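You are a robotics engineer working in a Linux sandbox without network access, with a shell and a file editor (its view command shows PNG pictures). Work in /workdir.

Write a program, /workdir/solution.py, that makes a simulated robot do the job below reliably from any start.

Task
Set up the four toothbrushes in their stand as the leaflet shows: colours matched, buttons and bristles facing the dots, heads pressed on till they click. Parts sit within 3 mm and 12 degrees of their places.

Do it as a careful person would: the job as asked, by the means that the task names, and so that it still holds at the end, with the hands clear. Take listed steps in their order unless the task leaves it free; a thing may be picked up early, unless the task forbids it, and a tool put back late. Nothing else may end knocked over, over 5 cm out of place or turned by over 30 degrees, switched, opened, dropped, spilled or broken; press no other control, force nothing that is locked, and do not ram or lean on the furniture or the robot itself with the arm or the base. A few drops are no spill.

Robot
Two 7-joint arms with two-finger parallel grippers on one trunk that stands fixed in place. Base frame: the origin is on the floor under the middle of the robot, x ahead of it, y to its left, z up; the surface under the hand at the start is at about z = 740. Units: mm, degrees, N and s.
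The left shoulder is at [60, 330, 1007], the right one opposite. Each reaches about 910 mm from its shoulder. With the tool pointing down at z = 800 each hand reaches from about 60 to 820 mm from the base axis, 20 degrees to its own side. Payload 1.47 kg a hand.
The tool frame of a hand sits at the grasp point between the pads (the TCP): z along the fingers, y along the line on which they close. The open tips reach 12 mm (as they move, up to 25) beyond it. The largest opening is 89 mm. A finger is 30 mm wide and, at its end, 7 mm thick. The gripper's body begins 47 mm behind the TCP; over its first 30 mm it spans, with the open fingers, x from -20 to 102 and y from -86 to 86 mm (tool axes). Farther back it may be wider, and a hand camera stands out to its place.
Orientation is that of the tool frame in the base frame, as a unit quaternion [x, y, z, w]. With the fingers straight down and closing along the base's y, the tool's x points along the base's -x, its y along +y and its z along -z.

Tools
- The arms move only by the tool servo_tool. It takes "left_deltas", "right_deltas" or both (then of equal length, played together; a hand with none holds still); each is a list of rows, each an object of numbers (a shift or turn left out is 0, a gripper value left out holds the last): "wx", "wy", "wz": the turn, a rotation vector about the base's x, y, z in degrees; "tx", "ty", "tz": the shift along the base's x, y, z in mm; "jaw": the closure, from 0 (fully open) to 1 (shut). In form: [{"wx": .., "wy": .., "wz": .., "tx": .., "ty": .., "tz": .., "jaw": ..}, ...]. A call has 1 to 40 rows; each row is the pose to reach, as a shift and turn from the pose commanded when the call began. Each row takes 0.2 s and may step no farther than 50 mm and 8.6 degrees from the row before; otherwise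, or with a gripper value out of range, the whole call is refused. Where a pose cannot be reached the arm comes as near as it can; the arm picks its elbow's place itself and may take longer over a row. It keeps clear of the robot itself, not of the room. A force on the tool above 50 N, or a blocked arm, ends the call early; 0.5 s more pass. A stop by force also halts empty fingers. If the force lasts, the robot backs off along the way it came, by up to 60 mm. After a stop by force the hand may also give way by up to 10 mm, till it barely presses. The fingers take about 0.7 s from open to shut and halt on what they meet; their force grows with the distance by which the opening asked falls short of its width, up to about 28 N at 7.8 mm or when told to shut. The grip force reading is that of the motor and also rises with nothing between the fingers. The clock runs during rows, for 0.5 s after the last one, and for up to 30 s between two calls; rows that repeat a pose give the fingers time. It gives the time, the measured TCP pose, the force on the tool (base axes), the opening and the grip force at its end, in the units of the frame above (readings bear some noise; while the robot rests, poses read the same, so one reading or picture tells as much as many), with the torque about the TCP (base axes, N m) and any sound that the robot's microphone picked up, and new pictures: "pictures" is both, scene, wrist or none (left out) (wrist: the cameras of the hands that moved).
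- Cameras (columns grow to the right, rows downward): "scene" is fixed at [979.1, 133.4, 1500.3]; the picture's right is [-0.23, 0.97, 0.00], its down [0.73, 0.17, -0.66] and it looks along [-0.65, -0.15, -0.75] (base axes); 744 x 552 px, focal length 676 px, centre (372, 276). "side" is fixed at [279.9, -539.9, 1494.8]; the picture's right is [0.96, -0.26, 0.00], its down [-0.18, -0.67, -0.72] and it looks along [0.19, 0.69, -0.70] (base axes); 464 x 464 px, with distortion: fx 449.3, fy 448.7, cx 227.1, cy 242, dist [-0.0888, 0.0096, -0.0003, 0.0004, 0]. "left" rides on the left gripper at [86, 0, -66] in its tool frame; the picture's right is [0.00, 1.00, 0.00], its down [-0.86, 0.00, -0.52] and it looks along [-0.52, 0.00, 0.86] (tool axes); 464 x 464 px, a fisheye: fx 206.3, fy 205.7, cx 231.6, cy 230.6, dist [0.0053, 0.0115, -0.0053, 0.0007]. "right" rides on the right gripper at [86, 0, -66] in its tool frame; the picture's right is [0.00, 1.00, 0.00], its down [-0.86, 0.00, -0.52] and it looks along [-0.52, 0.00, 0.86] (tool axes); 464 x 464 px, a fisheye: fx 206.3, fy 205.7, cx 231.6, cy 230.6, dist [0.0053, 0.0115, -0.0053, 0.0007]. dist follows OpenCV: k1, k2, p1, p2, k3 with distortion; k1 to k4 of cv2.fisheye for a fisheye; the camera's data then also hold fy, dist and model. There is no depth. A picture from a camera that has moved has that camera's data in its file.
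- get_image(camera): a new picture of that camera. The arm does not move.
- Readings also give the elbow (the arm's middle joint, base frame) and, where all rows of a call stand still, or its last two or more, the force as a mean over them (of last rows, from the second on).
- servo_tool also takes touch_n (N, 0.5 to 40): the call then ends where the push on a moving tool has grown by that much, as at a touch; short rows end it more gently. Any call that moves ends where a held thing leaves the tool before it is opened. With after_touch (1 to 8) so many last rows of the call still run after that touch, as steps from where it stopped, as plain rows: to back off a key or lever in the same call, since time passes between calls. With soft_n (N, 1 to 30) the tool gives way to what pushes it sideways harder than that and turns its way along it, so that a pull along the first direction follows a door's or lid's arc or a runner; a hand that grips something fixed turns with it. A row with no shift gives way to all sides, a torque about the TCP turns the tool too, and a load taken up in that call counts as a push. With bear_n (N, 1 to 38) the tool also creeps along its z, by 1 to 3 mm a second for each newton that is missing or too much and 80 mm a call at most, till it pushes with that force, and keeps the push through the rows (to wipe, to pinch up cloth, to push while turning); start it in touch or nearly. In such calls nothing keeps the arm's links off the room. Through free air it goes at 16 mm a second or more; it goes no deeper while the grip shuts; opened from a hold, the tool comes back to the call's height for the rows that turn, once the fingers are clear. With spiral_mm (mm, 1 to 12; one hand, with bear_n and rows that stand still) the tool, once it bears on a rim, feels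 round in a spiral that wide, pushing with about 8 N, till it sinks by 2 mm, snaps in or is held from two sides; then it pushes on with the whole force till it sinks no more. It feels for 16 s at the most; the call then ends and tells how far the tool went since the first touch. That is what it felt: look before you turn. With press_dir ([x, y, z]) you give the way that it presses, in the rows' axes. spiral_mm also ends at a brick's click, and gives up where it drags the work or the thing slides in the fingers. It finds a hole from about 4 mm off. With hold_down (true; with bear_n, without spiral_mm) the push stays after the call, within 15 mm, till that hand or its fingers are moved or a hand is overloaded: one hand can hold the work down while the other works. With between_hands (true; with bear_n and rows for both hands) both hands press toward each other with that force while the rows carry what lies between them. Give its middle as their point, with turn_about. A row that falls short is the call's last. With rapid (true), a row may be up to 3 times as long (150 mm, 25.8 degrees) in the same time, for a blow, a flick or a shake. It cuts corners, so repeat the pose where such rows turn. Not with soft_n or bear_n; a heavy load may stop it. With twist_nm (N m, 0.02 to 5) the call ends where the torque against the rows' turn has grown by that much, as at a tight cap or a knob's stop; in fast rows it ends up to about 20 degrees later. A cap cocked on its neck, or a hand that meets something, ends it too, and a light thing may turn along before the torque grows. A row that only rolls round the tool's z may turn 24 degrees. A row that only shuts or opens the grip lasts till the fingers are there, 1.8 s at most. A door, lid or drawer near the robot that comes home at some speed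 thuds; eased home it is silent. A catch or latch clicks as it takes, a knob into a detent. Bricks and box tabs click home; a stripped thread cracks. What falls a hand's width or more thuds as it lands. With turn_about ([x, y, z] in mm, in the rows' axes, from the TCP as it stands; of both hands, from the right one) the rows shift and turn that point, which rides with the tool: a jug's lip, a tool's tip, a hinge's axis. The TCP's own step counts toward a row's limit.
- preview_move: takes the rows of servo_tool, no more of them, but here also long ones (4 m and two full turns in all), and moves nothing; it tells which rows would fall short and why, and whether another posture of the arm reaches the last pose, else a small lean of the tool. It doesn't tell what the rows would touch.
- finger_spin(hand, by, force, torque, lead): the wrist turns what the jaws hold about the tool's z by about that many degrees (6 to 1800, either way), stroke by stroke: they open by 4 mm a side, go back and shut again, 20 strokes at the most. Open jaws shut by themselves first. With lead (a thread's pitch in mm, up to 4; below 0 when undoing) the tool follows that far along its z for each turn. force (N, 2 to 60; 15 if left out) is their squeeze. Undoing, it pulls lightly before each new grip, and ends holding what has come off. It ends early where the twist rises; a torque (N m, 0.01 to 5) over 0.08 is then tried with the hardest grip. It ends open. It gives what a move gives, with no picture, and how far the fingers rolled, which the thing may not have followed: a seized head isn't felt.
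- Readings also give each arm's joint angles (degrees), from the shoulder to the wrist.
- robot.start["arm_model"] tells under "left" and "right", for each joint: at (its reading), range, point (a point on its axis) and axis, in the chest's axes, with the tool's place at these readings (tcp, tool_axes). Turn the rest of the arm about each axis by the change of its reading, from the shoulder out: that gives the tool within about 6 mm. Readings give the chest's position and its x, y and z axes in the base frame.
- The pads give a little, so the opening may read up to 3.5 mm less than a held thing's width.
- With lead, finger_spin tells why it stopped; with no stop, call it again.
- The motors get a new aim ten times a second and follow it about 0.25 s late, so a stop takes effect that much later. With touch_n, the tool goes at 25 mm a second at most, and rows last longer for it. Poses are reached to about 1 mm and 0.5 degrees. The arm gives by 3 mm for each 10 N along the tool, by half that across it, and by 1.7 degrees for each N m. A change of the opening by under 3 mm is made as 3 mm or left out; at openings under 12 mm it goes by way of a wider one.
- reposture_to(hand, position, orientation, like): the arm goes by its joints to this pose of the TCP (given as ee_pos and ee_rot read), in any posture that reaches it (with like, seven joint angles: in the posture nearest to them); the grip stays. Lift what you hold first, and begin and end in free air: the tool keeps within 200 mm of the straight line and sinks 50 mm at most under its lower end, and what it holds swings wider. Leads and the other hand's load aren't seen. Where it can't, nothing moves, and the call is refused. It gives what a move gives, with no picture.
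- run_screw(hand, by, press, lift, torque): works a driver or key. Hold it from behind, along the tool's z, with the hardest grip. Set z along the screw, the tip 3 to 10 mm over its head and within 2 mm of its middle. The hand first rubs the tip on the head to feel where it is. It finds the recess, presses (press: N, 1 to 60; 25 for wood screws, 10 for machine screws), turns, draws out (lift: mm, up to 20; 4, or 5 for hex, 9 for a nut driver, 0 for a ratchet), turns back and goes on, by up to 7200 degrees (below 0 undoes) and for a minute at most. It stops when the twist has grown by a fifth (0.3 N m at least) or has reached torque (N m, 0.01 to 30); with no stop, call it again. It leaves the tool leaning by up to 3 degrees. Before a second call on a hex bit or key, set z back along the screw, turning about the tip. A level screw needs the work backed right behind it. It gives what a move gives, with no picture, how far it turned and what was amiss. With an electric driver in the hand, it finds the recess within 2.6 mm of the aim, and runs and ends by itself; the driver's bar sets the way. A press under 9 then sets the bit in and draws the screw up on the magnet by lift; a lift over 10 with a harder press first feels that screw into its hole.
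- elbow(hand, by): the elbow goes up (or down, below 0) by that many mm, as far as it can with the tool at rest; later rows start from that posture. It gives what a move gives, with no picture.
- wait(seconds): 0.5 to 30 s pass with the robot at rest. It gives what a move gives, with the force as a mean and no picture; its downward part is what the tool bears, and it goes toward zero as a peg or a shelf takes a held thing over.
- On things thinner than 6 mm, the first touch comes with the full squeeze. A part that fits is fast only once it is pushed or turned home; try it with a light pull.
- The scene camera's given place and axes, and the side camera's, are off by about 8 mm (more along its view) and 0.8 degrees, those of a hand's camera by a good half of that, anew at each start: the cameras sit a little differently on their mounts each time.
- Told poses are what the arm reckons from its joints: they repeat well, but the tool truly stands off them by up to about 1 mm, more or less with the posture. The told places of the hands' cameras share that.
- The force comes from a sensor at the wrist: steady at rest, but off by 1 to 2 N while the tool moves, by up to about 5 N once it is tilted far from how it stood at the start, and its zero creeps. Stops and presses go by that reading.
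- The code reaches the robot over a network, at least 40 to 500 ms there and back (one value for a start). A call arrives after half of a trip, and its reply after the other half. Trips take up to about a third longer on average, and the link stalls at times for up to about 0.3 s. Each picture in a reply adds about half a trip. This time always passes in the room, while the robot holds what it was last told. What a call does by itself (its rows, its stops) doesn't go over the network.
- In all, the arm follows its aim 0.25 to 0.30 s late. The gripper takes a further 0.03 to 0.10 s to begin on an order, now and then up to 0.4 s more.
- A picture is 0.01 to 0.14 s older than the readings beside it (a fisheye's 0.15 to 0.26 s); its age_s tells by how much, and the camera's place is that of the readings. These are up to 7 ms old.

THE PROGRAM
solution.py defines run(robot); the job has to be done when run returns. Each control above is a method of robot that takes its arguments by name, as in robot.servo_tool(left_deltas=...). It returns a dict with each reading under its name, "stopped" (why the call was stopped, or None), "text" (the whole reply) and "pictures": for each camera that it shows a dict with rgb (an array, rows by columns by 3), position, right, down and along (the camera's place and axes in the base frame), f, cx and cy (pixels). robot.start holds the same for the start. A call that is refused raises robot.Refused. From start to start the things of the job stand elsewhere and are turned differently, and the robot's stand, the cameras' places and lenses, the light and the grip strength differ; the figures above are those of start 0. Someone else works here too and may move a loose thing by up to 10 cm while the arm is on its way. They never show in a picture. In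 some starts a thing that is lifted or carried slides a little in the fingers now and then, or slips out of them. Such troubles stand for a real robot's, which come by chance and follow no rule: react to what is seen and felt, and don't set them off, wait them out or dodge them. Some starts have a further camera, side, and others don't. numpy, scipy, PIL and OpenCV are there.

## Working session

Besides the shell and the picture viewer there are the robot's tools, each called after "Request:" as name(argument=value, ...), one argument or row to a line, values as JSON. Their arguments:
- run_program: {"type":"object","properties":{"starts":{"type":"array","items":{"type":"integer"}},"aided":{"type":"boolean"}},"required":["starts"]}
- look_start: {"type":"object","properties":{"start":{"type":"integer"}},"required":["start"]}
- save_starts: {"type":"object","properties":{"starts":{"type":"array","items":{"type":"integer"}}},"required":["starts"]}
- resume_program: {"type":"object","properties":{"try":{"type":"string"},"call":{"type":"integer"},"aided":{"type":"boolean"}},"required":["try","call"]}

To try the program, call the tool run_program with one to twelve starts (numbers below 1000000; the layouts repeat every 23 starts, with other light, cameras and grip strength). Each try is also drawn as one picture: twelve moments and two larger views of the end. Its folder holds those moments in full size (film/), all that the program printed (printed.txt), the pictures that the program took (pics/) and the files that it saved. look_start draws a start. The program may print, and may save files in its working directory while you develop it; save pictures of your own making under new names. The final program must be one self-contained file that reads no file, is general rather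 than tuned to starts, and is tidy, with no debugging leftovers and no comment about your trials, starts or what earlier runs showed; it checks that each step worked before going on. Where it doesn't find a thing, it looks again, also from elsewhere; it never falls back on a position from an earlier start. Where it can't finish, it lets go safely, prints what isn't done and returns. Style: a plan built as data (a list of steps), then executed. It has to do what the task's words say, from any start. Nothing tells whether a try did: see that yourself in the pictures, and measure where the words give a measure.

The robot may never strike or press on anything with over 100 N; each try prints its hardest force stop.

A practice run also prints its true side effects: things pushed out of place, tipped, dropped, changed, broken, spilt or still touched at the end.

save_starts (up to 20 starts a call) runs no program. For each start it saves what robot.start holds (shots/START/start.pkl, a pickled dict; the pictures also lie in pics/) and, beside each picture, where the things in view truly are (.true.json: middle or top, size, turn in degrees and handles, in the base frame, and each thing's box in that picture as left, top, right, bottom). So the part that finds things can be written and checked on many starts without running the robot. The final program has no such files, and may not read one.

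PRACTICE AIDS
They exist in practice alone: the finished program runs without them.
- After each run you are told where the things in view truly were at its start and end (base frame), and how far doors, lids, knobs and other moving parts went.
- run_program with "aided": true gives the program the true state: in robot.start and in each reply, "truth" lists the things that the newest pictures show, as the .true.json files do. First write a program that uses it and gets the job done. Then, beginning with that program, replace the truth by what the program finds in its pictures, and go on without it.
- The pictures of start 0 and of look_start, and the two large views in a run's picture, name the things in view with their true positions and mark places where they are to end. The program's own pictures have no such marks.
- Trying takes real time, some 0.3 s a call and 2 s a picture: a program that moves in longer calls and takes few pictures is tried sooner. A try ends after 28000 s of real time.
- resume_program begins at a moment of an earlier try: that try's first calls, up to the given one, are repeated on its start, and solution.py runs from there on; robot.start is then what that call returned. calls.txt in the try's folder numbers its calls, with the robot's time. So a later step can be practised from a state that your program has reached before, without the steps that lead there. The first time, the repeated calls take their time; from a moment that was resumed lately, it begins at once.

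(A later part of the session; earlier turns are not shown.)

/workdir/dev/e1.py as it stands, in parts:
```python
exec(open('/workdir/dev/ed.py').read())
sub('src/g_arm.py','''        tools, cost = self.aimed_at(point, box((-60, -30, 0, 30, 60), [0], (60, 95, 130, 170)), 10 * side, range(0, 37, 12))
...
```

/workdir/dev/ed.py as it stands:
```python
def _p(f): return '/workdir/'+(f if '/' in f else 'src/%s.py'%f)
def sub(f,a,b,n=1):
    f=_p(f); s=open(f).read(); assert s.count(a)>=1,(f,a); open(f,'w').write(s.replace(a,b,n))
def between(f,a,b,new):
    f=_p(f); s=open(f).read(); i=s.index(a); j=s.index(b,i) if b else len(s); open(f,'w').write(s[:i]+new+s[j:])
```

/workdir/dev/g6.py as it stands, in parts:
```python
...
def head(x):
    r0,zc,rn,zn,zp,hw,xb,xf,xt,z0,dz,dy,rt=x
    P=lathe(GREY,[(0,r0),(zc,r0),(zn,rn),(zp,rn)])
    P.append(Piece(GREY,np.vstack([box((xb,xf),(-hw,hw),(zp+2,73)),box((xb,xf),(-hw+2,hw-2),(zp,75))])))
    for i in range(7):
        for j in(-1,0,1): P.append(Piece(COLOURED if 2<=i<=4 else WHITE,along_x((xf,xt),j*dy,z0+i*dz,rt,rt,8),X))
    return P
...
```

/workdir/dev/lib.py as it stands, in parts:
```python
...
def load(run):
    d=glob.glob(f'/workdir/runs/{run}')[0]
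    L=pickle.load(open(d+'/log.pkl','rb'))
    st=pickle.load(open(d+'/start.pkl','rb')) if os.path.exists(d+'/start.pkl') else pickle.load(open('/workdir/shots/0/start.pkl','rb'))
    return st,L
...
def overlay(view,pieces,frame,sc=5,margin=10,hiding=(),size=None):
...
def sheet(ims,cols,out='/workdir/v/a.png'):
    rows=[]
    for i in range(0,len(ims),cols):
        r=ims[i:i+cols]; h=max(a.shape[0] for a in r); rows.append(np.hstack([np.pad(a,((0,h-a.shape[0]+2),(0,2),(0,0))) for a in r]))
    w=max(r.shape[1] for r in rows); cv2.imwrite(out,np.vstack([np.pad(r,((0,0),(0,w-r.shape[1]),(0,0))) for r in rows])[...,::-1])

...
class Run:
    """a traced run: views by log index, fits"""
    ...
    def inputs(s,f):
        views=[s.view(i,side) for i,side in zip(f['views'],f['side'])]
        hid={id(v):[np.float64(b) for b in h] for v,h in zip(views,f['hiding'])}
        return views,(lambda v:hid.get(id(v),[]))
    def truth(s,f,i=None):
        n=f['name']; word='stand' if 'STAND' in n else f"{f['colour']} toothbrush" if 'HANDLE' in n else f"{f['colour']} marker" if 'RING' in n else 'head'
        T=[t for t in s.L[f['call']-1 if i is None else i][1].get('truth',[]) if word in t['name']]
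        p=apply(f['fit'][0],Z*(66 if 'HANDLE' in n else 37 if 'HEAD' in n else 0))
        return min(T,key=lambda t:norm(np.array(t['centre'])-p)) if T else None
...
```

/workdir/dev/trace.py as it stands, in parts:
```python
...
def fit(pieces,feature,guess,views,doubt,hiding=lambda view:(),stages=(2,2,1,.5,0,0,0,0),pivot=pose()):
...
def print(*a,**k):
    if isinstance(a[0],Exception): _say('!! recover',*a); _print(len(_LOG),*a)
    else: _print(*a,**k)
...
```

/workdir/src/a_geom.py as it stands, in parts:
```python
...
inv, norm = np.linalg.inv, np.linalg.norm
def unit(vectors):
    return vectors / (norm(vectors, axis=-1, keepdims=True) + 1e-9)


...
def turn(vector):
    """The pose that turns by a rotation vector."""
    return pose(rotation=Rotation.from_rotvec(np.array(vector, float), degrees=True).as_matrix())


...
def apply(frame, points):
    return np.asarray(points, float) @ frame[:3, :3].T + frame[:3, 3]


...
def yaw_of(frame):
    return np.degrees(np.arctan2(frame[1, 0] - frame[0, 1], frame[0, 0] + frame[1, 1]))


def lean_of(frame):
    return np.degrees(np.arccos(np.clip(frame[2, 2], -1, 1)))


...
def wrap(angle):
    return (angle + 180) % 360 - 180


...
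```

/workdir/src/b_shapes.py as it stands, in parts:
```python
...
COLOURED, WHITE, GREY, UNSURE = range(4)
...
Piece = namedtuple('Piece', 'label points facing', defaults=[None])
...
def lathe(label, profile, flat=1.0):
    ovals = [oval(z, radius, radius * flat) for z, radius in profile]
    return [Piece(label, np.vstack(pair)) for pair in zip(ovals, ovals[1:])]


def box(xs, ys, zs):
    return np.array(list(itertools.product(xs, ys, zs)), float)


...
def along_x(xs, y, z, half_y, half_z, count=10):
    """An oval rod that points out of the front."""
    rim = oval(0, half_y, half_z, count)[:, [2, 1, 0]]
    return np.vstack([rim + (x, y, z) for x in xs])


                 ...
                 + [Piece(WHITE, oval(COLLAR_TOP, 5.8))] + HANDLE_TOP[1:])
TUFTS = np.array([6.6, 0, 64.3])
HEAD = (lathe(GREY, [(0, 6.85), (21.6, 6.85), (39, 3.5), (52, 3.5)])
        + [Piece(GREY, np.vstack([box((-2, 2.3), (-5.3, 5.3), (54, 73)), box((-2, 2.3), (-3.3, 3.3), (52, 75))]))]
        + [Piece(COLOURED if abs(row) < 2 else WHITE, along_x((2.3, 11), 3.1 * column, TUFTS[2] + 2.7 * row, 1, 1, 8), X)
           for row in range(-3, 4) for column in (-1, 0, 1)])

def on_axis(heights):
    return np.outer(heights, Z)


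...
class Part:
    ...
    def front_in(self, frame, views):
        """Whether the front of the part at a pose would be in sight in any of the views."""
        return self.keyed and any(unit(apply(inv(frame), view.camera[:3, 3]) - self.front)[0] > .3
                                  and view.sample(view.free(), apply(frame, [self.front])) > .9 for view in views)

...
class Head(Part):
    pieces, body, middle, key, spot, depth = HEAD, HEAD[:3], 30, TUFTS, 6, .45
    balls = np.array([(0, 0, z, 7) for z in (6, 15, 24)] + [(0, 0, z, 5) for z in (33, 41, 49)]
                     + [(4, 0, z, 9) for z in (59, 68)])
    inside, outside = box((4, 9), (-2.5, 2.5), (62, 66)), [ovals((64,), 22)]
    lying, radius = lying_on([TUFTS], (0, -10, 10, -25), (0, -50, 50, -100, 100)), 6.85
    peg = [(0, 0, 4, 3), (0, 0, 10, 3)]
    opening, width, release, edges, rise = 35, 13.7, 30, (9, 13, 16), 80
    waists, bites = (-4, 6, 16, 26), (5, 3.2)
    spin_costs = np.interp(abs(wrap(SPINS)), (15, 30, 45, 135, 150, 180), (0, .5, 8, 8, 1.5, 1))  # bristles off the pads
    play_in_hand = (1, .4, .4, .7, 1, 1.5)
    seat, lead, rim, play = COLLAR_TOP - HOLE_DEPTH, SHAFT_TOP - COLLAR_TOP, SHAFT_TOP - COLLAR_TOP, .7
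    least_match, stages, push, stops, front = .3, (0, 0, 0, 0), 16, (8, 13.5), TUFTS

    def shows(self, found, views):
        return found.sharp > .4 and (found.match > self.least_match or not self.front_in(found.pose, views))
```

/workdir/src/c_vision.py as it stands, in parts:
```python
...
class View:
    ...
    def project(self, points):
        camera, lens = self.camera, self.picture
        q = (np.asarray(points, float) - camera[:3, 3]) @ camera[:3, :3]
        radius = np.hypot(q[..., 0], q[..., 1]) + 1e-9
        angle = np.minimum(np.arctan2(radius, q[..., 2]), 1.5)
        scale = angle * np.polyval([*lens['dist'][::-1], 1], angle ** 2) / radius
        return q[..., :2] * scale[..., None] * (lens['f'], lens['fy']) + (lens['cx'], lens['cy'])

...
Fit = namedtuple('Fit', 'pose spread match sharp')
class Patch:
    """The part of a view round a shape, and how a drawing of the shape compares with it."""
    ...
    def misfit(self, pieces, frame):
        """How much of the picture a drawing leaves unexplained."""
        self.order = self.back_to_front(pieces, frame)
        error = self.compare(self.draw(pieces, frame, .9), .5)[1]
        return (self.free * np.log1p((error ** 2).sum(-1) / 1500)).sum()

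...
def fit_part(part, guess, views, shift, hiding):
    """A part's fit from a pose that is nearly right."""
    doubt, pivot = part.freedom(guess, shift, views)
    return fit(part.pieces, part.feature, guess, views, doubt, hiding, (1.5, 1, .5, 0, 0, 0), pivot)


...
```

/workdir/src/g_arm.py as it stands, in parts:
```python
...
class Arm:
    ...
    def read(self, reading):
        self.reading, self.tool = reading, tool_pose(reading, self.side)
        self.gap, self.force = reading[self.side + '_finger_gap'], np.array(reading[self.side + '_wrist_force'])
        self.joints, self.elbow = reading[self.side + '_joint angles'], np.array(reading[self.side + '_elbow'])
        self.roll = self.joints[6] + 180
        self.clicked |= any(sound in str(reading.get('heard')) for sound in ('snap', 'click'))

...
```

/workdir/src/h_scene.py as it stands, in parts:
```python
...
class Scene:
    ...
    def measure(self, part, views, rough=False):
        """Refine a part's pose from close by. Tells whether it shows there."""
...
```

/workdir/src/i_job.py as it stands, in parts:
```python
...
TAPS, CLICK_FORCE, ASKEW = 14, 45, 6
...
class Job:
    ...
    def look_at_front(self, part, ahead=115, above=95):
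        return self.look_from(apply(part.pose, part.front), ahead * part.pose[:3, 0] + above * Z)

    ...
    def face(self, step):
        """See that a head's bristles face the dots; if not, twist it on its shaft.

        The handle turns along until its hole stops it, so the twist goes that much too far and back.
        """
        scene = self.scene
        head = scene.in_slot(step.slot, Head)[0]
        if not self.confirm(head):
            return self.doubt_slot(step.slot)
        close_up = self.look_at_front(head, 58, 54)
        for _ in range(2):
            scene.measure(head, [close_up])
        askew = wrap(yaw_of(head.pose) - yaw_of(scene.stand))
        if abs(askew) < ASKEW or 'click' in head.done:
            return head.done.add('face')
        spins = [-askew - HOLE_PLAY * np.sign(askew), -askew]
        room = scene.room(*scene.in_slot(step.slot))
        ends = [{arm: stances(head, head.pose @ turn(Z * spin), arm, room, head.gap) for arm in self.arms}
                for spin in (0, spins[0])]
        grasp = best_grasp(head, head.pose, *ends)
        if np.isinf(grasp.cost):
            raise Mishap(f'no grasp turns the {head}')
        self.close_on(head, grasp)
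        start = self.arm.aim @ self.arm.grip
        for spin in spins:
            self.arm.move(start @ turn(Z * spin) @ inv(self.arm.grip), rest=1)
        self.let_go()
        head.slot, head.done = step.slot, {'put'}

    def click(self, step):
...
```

```bash
cd /workdir && cat > /tmp/v1.py <<'EOF'
exec(open('/workdir/dev/lib.py').read())
D=[d for d in pickle.load(open('dev/cu.pkl','rb')) if d['run'][-2:]=='65']; ims=[]
p=Head('teal'); p.slot=0
for d in (D[1],D[2],D[10]):
    v=d['near']; hid=lambda v:d['hnear']
    a=fit_part(p,d['guess'],[d['far']],2,lambda v:d['hfar']).pose
    b=fit_part(p,fit_part(p,a,[v],2,hid).pose,[v],2,hid).pose
    T=a@turn(Z*wrap(d['true']-yaw_of(a))); T=fit(HEAD,p.feature,T,[v],(2,2,2,.5,.5,0),hid,(1,.5,0,0,0,0)).pose
    print(d['call'],d['t']['centre'],d['t']['foot_top_z'],d['t']['tilt'],b[:3,3],T[:3,3],lean_of(b),lean_of(T),[Patch(v,HEAD,b,p.feature,hid,10).misfit(HEAD,F) for F in (b,T)])
    uv=v.project(apply(b,Z*62)).astype(int); crop=lambda I:I
    raw=np.clip(v.rgb,0,255).astype(np.uint8)[uv[1]-42:uv[1]+42,uv[0]-32:uv[0]+32]; ims.append(cv2.resize(raw,None,fx=4,fy=4,interpolation=cv2.INTER_CUBIC))
    ims+=[overlay(v,HEAD[3:],F,size=336) for F in (b,T)]
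sheet(ims,3)
EOF
python3 /tmp/v1.py
```

```text
218 [689.0, -96.0, 918.0] [880.0, 956.0] 0 [691.2  -94.86 878.23] [691.32 -95.29 878.99] 1.7757377576903997 0.24835890793577925 [np.float32(2677.1606), np.float32(2399.3833)]
229 [689.0, -96.0, 918.0] [881.0, 956.0] 0 [691.61 -94.8  879.39] [691.21 -94.8  879.67] 0.7271093562168234 0.5054856906363139 [np.float32(2454.9712), np.float32(2481.8901)]
365 [689.0, -96.0, 919.0] [881.0, 956.0] 0 [689.26 -94.82 880.67] [689.51 -95.05 881.12] 2.742982759055657 1.724811093457138 [np.float32(3184.983), np.float32(3484.6338)]
```

View /workdir/v/a.png

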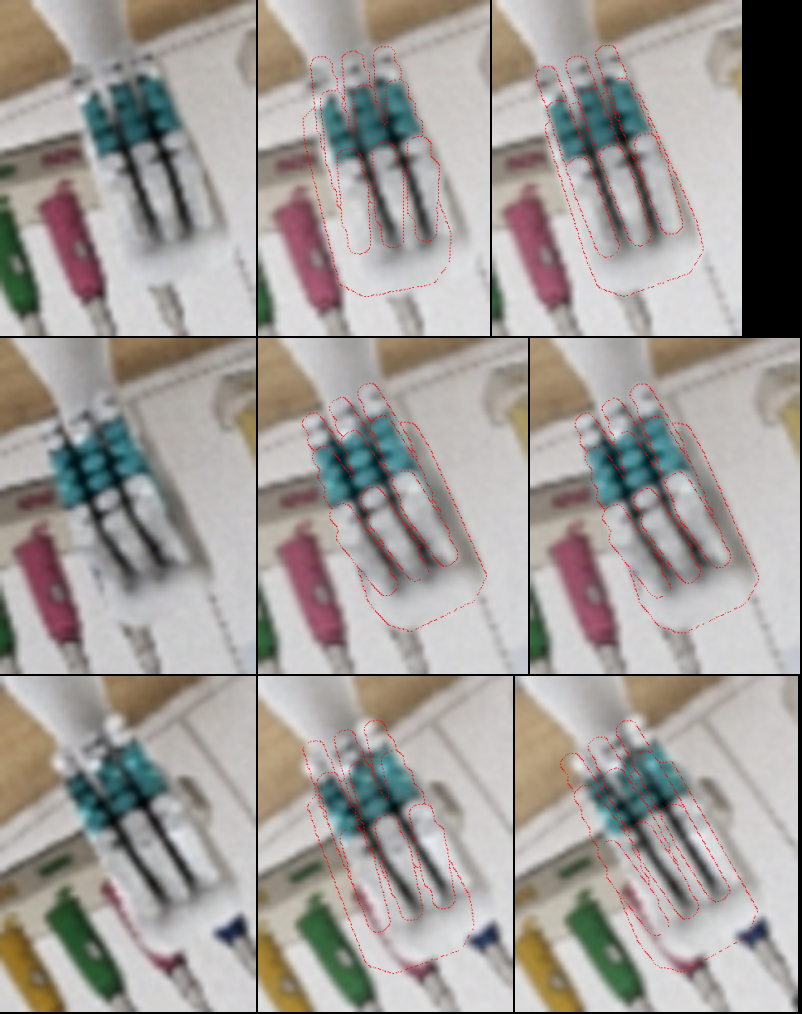

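```bash
cd /workdir && cat > dev/cu2.py <<'EOF'
exec(open('/workdir/dev/lib.py').read())
D=pickle.load(open('dev/cu.pkl','rb'))
H0=list(HEAD); tufts=H0[4:]; white=[Piece(WHITE,p.points,p.facing) for p in H0[:4]]
def variant(k):
    if k==0: return H0
    top,w={1:(10,.55),2:(8,.55),3:(10,.75),4:(10.8,.5)}[k]
    return white+tufts+[Piece(GREY,box((2.3,top),(1.55*s-w,1.55*s+w),TUFTS[2]+2.7*row+np.array((-1.35,1.35)).clip(-9-2.7*row,9-2.7*row)),X) for row in range(-3,4) for s in (-1,1)]
def evaluate(k):
    p=Head('teal'); p.pieces=variant(k); p.slot=0; E=[]; M=[]
    for d in D:
        a=fit_part(p,d['guess'],[d['far']],2,lambda v:d['hfar']); b=a
        for _ in range(2): b=fit_part(p,b.pose,[d['near']],2,lambda v:d['hnear'])
        c=fit_part(p,a.pose,[d['far'],d['near']],2,lambda v:d['hnear'] if v is d['near'] else d['hfar'])
        E.append([wrap(yaw_of(x.pose)-d['true']) for x in (a,b,c)]); M.append([a.match,a.sharp,b.match,b.sharp])
    E=np.array(E); print(k,'mean',E.mean(0),'p50/90/100',*np.percentile(abs(E),(50,90,100),axis=0).T,'min m/s',np.min(M,0),'65:',E[[d['run'][-2:]=='65' for d in D]].round().astype(int).T.tolist()[1])
if __name__=='__main__':
  for k in map(int,sys.argv[1:]): evaluate(k)
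EOF
(OMP_NUM_THREADS=1 python3 dev/cu2.py 1 3 & OMP_NUM_THREADS=1 python3 dev/cu2.py 2 4; wait)
```

```text
1 mean [-0.38 -0.37 -0.32] p50/90/100 [1.08 2.28 7.41] [0.79 2.98 8.45] [ 0.71  2.51 11.04] min m/s [0.55 0.63 0.6  0.65] 65: [-1, -8, 0, -2, 1, -3, 0, -4, 1, 1, -8, 0, -3, 2, -4, 1, -3, 0]
3 mean [-0.34 -0.29 -0.31] p50/90/100 [1.11 2.23 7.65] [0.73 2.82 8.33] [ 0.68  2.72 10.7 ] min m/s [0.57 0.63 0.6  0.64] 65: [-1, -6, 0, -2, 1, -3, 0, -3, 1, 1, -8, 0, -3, 2, -4, 1, -1, 0]
2 mean [-0.46 -0.51 -0.29] p50/90/100 [ 1.28  3.29 10.01] [0.99 3.63 9.48] [ 0.84  2.78 10.62] min m/s [0.6  0.63 0.61 0.66] 65: [-1, -9, 0, -4, 0, -4, 0, -5, 1, 1, -9, 1, -4, 2, -5, 1, -7, 1]
4 mean [-0.25 -0.2  -0.2 ] p50/90/100 [0.97 1.91 6.53] [0.75 2.58 7.79] [ 0.67  2.   10.04] min m/s [0.54 0.63 0.59 0.64] 65: [0, -5, 0, -2, 1, -3, 0, -3, 1, 1, -8, 1, -3, 2, -3, 1, -1, 1]
```

```bash
cd /workdir && cp src/b_shapes.py /tmp/b_old.py && cat > /tmp/e8.py <<'EOF'
exec(open('/workdir/dev/ed.py').read())
between('b_shapes',"HEAD = (lathe(GREY","def on_axis(",'''HEAD = (lathe(WHITE, [(0, 6.85), (21.6, 6.85), (39, 3.5), (52, 3.5)])
        + [Piece(WHITE, np.vstack([box((-2, 2.3), (-5.3, 5.3), (54, 73)), box((-2, 2.3), (-3.3, 3.3), (52, 75))]))]
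        + [Piece(COLOURED if abs(row) < 3 else WHITE, along_x((2.3, 11), column, TUFTS[2] + row, 1, 1, 8), X)
           for row in TUFT_ROWS for column in (-3.1, 0, 3.1)]
        + [Piece(GREY, box((2.3, 10.8), groove, TUFTS[2] + np.clip((row - 1.35, row + 1.35), -9, 9)), X)
           for row in TUFT_ROWS for groove in ((-2.05, -1.05), (1.05, 2.05))])


''')
sub('b_shapes',"TUFTS = np.array([6.6, 0, 64.3])","TUFTS, TUFT_ROWS = np.array([6.6, 0, 64.3]), 2.7 * np.arange(-3, 4)")
EOF
python3 /tmp/e8.py; cat > dev/refit.py <<'EOF'
# refit recorded HEAD fits with the present model; compare with the recorded result and the truth
exec(open('/workdir/dev/lib.py').read())
from collections import defaultdict
S=defaultdict(list)
for d in sys.argv[1:]:
    R=Run(os.path.basename(d))
    for f in R.fits:
        if f['name']!='HEAD' or f['who']=='identify': continue
        t=R.truth(f)
        if not t or t['tilt']>5 or norm(np.array(t['centre'][:2])-f['fit'][0][:2,3])>5: continue
        v,h=R.inputs(f); n=fit(HEAD,bristled,f['guess'],v,f['doubt'],h,f['stages'],f['pivot']); o=Fit(*f['fit'])
        k=f['who']+('-up' if f['guess'][2,3]>860 else '')+('' if f['doubt'][5] else '-back')
        sight=unit((v[-1].camera-n.pose)[:3,3]*(1,1,0))
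        e=lambda x:(apply(x.pose,(2,0,37.5))-t['centre'])
        S[k].append([abs(wrap(yaw_of(o.pose)-t['yaw']+90)),abs(wrap(yaw_of(n.pose)-t['yaw']+90)),norm(e(o)[:2]),norm(e(n)[:2]),(n.pose-o.pose)[:3,3]@sight,o.sharp,n.sharp,o.match,n.match])
for k,a in S.items():
    a=np.array(a); print(k,len(a),'yaw p90',np.percentile(a[:,:2],90,0),'max',a[:,:2].max(0),'xy',a[:,2:4].mean(0),'foot shift',a[:,4].mean().round(2),a[:,4].std().round(2),'min s/m',a[:,5:].min(0))
EOF
(OMP_NUM_THREADS=1 python3 dev/refit.py runs/022_start{58,59,60,61,62,63,64,65} runs/021_start4[6-9] & OMP_NUM_THREADS=1 python3 dev/sv.py He 022_start65 022_start59 022_start61 021_start52 021_start48 021_start50 | cut -c1-200; wait)
```

```text
measure 113 yaw p90 [3.02 2.2 ] max [8.19 7.58] xy [0.83 0.8 ] foot shift -0.06 0.27 min s/m [0.55 0.57 0.42 0.34]
measure_grip-up 75 yaw p90 [4.28 4.35] max [7.21 9.94] xy [1.12 1.12] foot shift -0.01 0.12 min s/m [ 0.52  0.49 -0.18 -0.07]
measure-up 205 yaw p90 [5.33 2.58] max [14.69 12.26] xy [0.82 0.77] foot shift 0.04 0.3 min s/m [0.64 0.63 0.59 0.54]
measure-back 22 yaw p90 [1.66 1.66] max [3.41 3.41] xy [1.14 1.04] foot shift 0.1 0.2 min s/m [0.59 0.59 0.   0.  ]
measure-up-back 25 yaw p90 [10.3 10.3] max [13.85 13.86] xy [0.74 0.64] foot shift 0.01 0.11 min s/m [ 0.58  0.59 -0.02 -0.02]
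022_start65  | 2.5 1 s0.71 | 1.7 -0 s0.75 | 1.7 -4 s0.71 | 1.8 -5 s0.68 7s
022_start59  | 1.8 -3 s0.75 | 2.0 -0 s0.70 | 1.7 -2 s0.71+ | 2.2 1 s0.68+ 9s
022_start61  | 2.2 -3 s0.73 | 2.1 -1 s0.69 | 1.5 -0 s0.69 | 2.3 1 s0.68 7s
021_start52  | 1.8 -1 s0.67 | 1.6 -1 s0.71 | 1.9 4 s0.72 | 1.9 2 s0.73 7s
021_start48  | 2.1 -0 s0.76 | 2.5 -1 s0.69 | 2.2 -2 s0.73 | 1.8 -1 s0.71 7s
021_start50  | 2.2 2 s0.68 | 1.6 -2 s0.69 | 1.6 -1 s0.68 | 1.4 -2 s0.69 7s
```

```bash
cd /workdir && cat > /tmp/e9.py <<'EOF'
exec(open('/workdir/dev/ed.py').read())
sub('b_shapes',"(found.match > self.least_match or not self.front_in(found.pose, views))","(found.match > .2 or not self.front_in(found.pose, views))")
sub('b_shapes',"    least_match, stages, push, stops, front = .3,","    twists = 0                              # how often it has been turned on its shaft\n    least_match, stages, push, stops, front = .3,")
between('i_job',"        close_up = self.look_at_front(head, 58, 54)","        spins = [",'''        first, close_up = head.pose, self.look_at_front(head, 58, 54)
        scene.measure(head, [close_up])
        askew = wrap(yaw_of(first + 2 * head.pose) - yaw_of(scene.stand))
        if abs(askew) < ASKEW + 1.5 * head.twists or 'click' in head.done:
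            return head.done.add('face')
''')
sub('i_job',"        head.slot, head.done = step.slot, {'put'}\n","        head.slot, head.done, head.twists = step.slot, {'put'}, head.twists + 1\n")
EOF
python3 /tmp/e9.py; cat dev/o.sh; f(){ grep -n "stray\|grasp\|!!\|close_on\|set_down\|let_go\|measure " runs/022_start$1/out.txt | awk -F: -v a=$2 -v b=$3 '$1>=a && $1<=b' | cut -d: -f2- | cut -c1-165; }; n=$(grep -n "^107 " runs/022_start58/out.txt | cut -d: -f1); f 58 $((n-22)) $((n+2)); echo; n=$(grep -n "^242 " runs/022_start60/out.txt | cut -d: -f1);  f 60 $n $((n+150)) | grep "stray\|grasp\|!!"
```

```text
#!/bin/bash
# usage: o.sh run from to  (call numbers)
grep -v identify /workdir/runs/$1/out.txt | sed -E 's/\((right|left) hand\): the force on the tool changed by as much as ?a?/TOUCH/; s/ +/ /g; s/true (yellow|green|pink|blue) toothb[a-z]*/true \1/; s/new brush head/head/; s/toothbrush sta/stand/; s/ marker r[a-z]*//' | awk -v a=$2 -v b=$3 '/^[0-9]/{n=$1} n>=a && n<=b' | cut -c1-170
!! recover the pink ring was DROPPED
!! search pink ring 1
   stray pink ring 3 [638 -357 748] lean 89 true pink marker ri [638 -357] yaw-110 tilt90 z[736 761]
   stray pink ring 5 [638 -357 748] lean 92 true pink marker ri [638 -357] yaw-110 tilt90 z[736 761]
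   grasp right cost 137 tilt 56 at [5 -0 16] to [496 224 752] lean 0
102 r t330 travel/close_on [632.5 -369.8 848.8 17.1 -6.2 -168.3] F[-0.9 -0.2 0.8] g26.7/0   
103 r t336 travel/close_on [627.8 -382.7 829.6 34.4 -13.2 68.8] F[-0.7 -0.2 1.1] g26.7/0   
      measure RING [639.4 -353.5 748.3] yaw69 lean92.4 d[0.4 -0.2 0.4][0.4 0.1 0.0] m0.71 s0.87 true pink marker ri [638 -357] yaw-110 tilt90 z[736 761]
      measure RING [639.3 -353.6 748.4] yaw69 lean92.4 d[0.1 -0.0 0.2][0.2 -0.0 -0.0] m0.70 s0.87 true pink marker ri [638 -357] yaw-110 tilt90 z[736 761]
104 r t337 close_on/take [627.9 -382.9 822.5 34.6 -12.9 69.4] F[-0.7 -0.1 1.4] g26.7/0   
105 r t340 close_on/take [628.0 -383.2 772.5 34.6 -12.9 69.4] F[-0.4 -0.3 1.5] g26.7/0   
      measure RING [639.4 -353.1 747.9] yaw71 lean91.3 d[-0.4 -0.0 -0.5][1.8 1.1 -0.0] m0.70 s0.91 true pink marker ri [638 -357] yaw-110 tilt90 z[736 761]
106 r t342 close_on [629.3 -382.7 772.7 34.5 -12.8 69.4] F[-0.3 -0.4 1.7] g26.7/0   
107 r t343 close_on/take [629.3 -382.8 772.7 34.6 -12.9 69.4] F[-0.4 -0.4 1.7] g0.0/23   
!! recover the pink ring has not been caught

!! search pink ring 1
   stray pink ring 3 [542 -214 759] lean 99 true pink marker ri [541 -213] yaw174 tilt90 z[749 772]
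   stray pink ring 5 [540 -212 760] lean 83 true pink marker ri [541 -213] yaw174 tilt90 z[749 772]
   grasp right cost 287 tilt 124 at [5 -0 10] to [560 -184 761] lean 90
!! search pink ring 1
   stray pink ring 3 [559 -184 755] lean 41 true pink marker ri [557 -183] yaw-180 tilt90 z[749 772]
   stray pink ring 5 [557 -183 761] lean 95 true pink marker ri [557 -183] yaw-180 tilt90 z[749 772]
   grasp right cost 218 tilt 90 at [-6 -0 -5] to [512 176 761] lean 90
!! search pink ring 1
   stray pink ring 3 [509 178 755] lean 38 true pink marker ri [507 175] yaw-180 tilt90 z[749 772]
   stray pink ring 5 [508 175 760] lean 100 true pink marker ri [507 175] yaw-180 tilt90 z[749 772]
   grasp right cost 165 tilt 40 at [5 0 -0] to [512 176 761] lean 90
!! search pink ring 1
   stray pink ring 3 [510 177 754] lean 39 true pink marker ri [507 174] yaw-180 tilt90 z[749 772]
   stray pink ring 5 [508 174 760] lean 95 true pink marker ri [507 174] yaw-180 tilt90 z[749 772]
   grasp right cost 163 tilt 40 at [5 0 -0] to [512 176 761] lean 90
!! search pink ring 1
   stray pink ring 3 [510 177 756] lean 37 true pink marker ri [507 175] yaw179 tilt90 z[749 772]
   stray pink ring 5 [508 173 765] lean 106 true pink marker ri [507 175] yaw179 tilt90 z[749 772]
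   grasp right cost 209 tilt 56 at [3 0 -0] to [512 176 761] lean 90
!! search pink ring 1
   stray pink ring 3 [510 178 753] lean 43 true pink marker ri [507 175] yaw-179 tilt90 z[749 772]
   stray pink ring 5 [506 175 760] lean 86 true pink marker ri [507 175] yaw-179 tilt90 z[749 772]
   grasp right cost 122 tilt 56 at [2 -0 14] to [520 224 752] lean 0
!! recover the pink ring has not been caught
```

```bash
cd /workdir && dev/o.sh 022_start61 229 240 | grep -v "travel/look" | head -24; dev/o.sh 022_start61 310 318| grep -v "travel/look"; echo; dev/o.sh 022_start59 318 349 | grep -v "travel/look\|home_in" | cut -c1-150 | tail -22
```

```text
229 r t755 travel/line_up [574.0 -169.1 925.3 0.1 0.2 -131.8] F[-1.1 0.8 -0.4] g27.6/0 thud held [574.2 -168.8 891.6]
!! recover the teal head was DROPPED
230 r t757 tighten/recover [573.9 -169.0 925.4 0.1 0.3 -131.9] F[-0.6 0.7 -0.1] g0.0/23 
!! search teal head 0
 stray teal head 3 [545 -215 757] lean 101 true head [545 -214] yaw57 tilt95 z[748 771]
 stray teal head 5 [545 -214 758] lean 94 true head [545 -214] yaw57 tilt95 z[748 771]
== take teal head slot 0
 measure HEAD [502.2 -29.2 751.3] yaw179 lean0.0 d[0.8 0.1 -0.3][0.0 0.0 1.6] m0.79 s0.84 true head [500 -29] yaw179 tilt0 z[752 827]
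 front True
 grasp right cost 3 tilt 8 at [-0 -0 9] final
238 r t805 travel/close_on [498.5 -27.2 865.4 -4.2 -6.6 -30.7] F[-0.4 0.6 0.3] g34.6/0 
 measure HEAD [502.3 -29.1 751.2] yaw179 lean0.0 d[1.1 -0.7 -0.3][0.0 0.0 -0.3] m0.90 s0.84 true head [500 -29] yaw179 tilt0 z[752 827]
239 r t806 close_on/take [498.6 -27.2 856.5 -4.3 -6.5 -31.2] F[-0.3 0.5 0.3] g34.6/0 
240 r t810 close_on/take [499.0 -27.7 785.3 -4.3 -6.5 -31.2] F[-0.5 0.5 0.4] g34.6/0 
 measure HEAD [502.1 -28.9 751.9] yaw178 lean0.0 d[0.3 -0.2 0.7][0.0 0.0 -0.9] m0.68 s0.80 true head [500 -29] yaw179 tilt0 z[752 827]
310 r t943 press/click [608.0 -92.3 974.0 -0.1 -0.0 180.0] F[-0.2 0.8 -0.3] g0.0/22 
311 r t944 click [608.5 -92.1 993.8 -0.1 -0.1 180.0] F[-0.2 0.5 -0.6] g0.0/22 
== take teal head slot 2
 grasp right cost 230 tilt 56 at [5 0 29] to [539 -166 759] lean 90
312 r t955 travel/close_on [538.6 -220.3 862.8 30.6 -22.8 -121.8] F[0.2 0.1 -0.8] g30.1/0 
 measure HEAD [565.1 -182.2 760.1] yaw64 lean94.2 d[0.4 -0.0 0.1][0.2 0.5 2.8] m0.80 s0.92 true head [545 -214] yaw57 tilt95 z[748 771]
313 r t956 close_on/take [537.9 -218.9 854.4 29.8 -24.8 -120.3] F[0.4 0.0 -0.8] g30.1/0 
314 r t960 close_on/take [538.6 -219.5 782.8 29.8 -24.7 -120.2] F[0.1 -0.2 -0.6] g30.1/0 
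 measure HEAD [565.2 -182.1 758.8] yaw59 lean93.1 d[-0.7 0.2 -0.0][-0.3 1.1 -4.3] m0.89 s0.91 true head [545 -214] yaw57 tilt95 z[748 771]
315 r t961 close_on [539.3 -220.0 783.0 29.7 -24.8 -120.4] F[0.1 0.0 -0.8] g30.1/0 
316 r t963 close_on/take [539.8 -219.3 782.9 29.3 -24.6 -120.4] F[0.1 0.1 -0.6] g9.4/28 
!! recover the teal head has not been caught
317 r t964 recover/run [539.8 -219.2 782.9 29.3 -24.6 -120.4] F[0.2 -0.2 -0.9] g36.0/0 
318 r t966 recover [539.4 -219.7 841.9 29.3 -24.5 -120.4] F[0.2 -0.4 -0.7] g36.0/0 
!! search teal head 2

 measure_handle RINGED_HANDLE [491.9 -38.0 760.8] yaw49 lean0.0 d[0.0 -0.0 -0.2][0.0 0.0 0.0] m0.89 s0.91 true yellow [492 -38] yaw50 tilt0 z[762 894]
329 l t1031 line_up/give [508.7 -17.9 925.8 -29.2 23.9 -130.3] F[-0.1 0.2 0.1] g12.4/28 held [491.9 -37.8 902.9]
 measure_grip HEAD [491.7 -38.2 902.9] yaw49 lean0.6 d[-2.2 0.2 -0.4][-0.3 -0.7 1.0] m0.68 s0.87 true head [495 -34] yaw50 tilt4 z[903 979]
 measure_handle RINGED_HANDLE [492.0 -37.5 761.1] yaw49 lean0.0 d[0.4 0.2 0.2][0.0 0.0 0.0] m0.88 s0.91 true yellow [492 -38] yaw50 tilt0 z[762 894]
 seat [492.0 -37.5 873.1] cost 23.9 tilt 37 spin 0
333 l t1036 feel_in [509.2 -17.9 922.5 -29.2 23.9 -130.3] F[-0.2 0.3 -0.3] g12.4/28 held [492.2 -38.2 899.5]
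337 l t1041 feel_in [509.9 -16.7 921.7 -29.3 24.5 -129.5] F[-0.4 0.3 -0.1] g12.4/28 held [492.6 -37.0 899.0]
341 l t1048 let_go/give [509.8 -15.8 896.3 -28.7 24.5 -130.0] F[-0.3 0.1 0.2] g28.8/0 
342 l t1050 let_go/give [509.7 -15.5 976.4 -28.7 24.5 -130.0] F[-0.3 0.4 -0.1] g28.8/0 
== face 3
 measure HEAD [491.8 -36.2 873.5] yaw50 lean0.1 d[-0.8 0.2 0.0][0.1 0.0 1.2] m0.00 s0.29 true head [533 -70] yaw48 tilt0 z[874 949]
 front False
 measure HEAD [495.4 -34.8 873.5] yaw-96 lean0.2 d[-0.7 3.0 0.0][0.1 0.0 -11.0] m0.00 s0.19 true head [533 -70] yaw48 tilt0 z[874 949]
 front False
345 l t1063 travel/use [399.7 430.0 1059.6 0.1 0.3 70.0] F[-0.2 0.2 0.0] g49.9/0 
 measure HEAD [494.6 -36.8 873.6] yaw139 lean0.3 d[-2.3 -0.6 0.2][0.2 -0.2 -1.2] m0.00 s0.74 true head [533 -70] yaw48 tilt0 z[874 949]
 front False
!! doubt_slot 3
!! find_stand
 measure_stand STAND_TOP [554.4 -83.0 787.8] yaw49 lean0.0 d[0.1 0.7 0.1][0.0 0.0 -0.4] m0.91 s0.88 true stand [555 -83] yaw50 tilt0 z[752 788]
 measure_handle RINGED_HANDLE [492.3 -36.4 762.1] yaw49 lean0.0 d[0.4 -0.2 0.9][0.0 0.0 -0.0] m0.92 s0.91 true yellow [492 -37] yaw51 tilt0 z[762 894]
!! search teal head 3
```

```bash
cd /workdir; ls; wc -l src/*
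```

```text
dev
exp
out.txt
pics
runs
shots
solution.py
src
src_v2
src_v3
src_v31
src_v32
start0
v
   93 src/a_geom.py
  205 src/b_shapes.py
  290 src/c_vision.py
  108 src/d_search.py
   64 src/e_calib.py
  206 src/f_plan.py
  186 src/g_arm.py
  203 src/h_scene.py
  463 src/i_job.py
 1818 total
```

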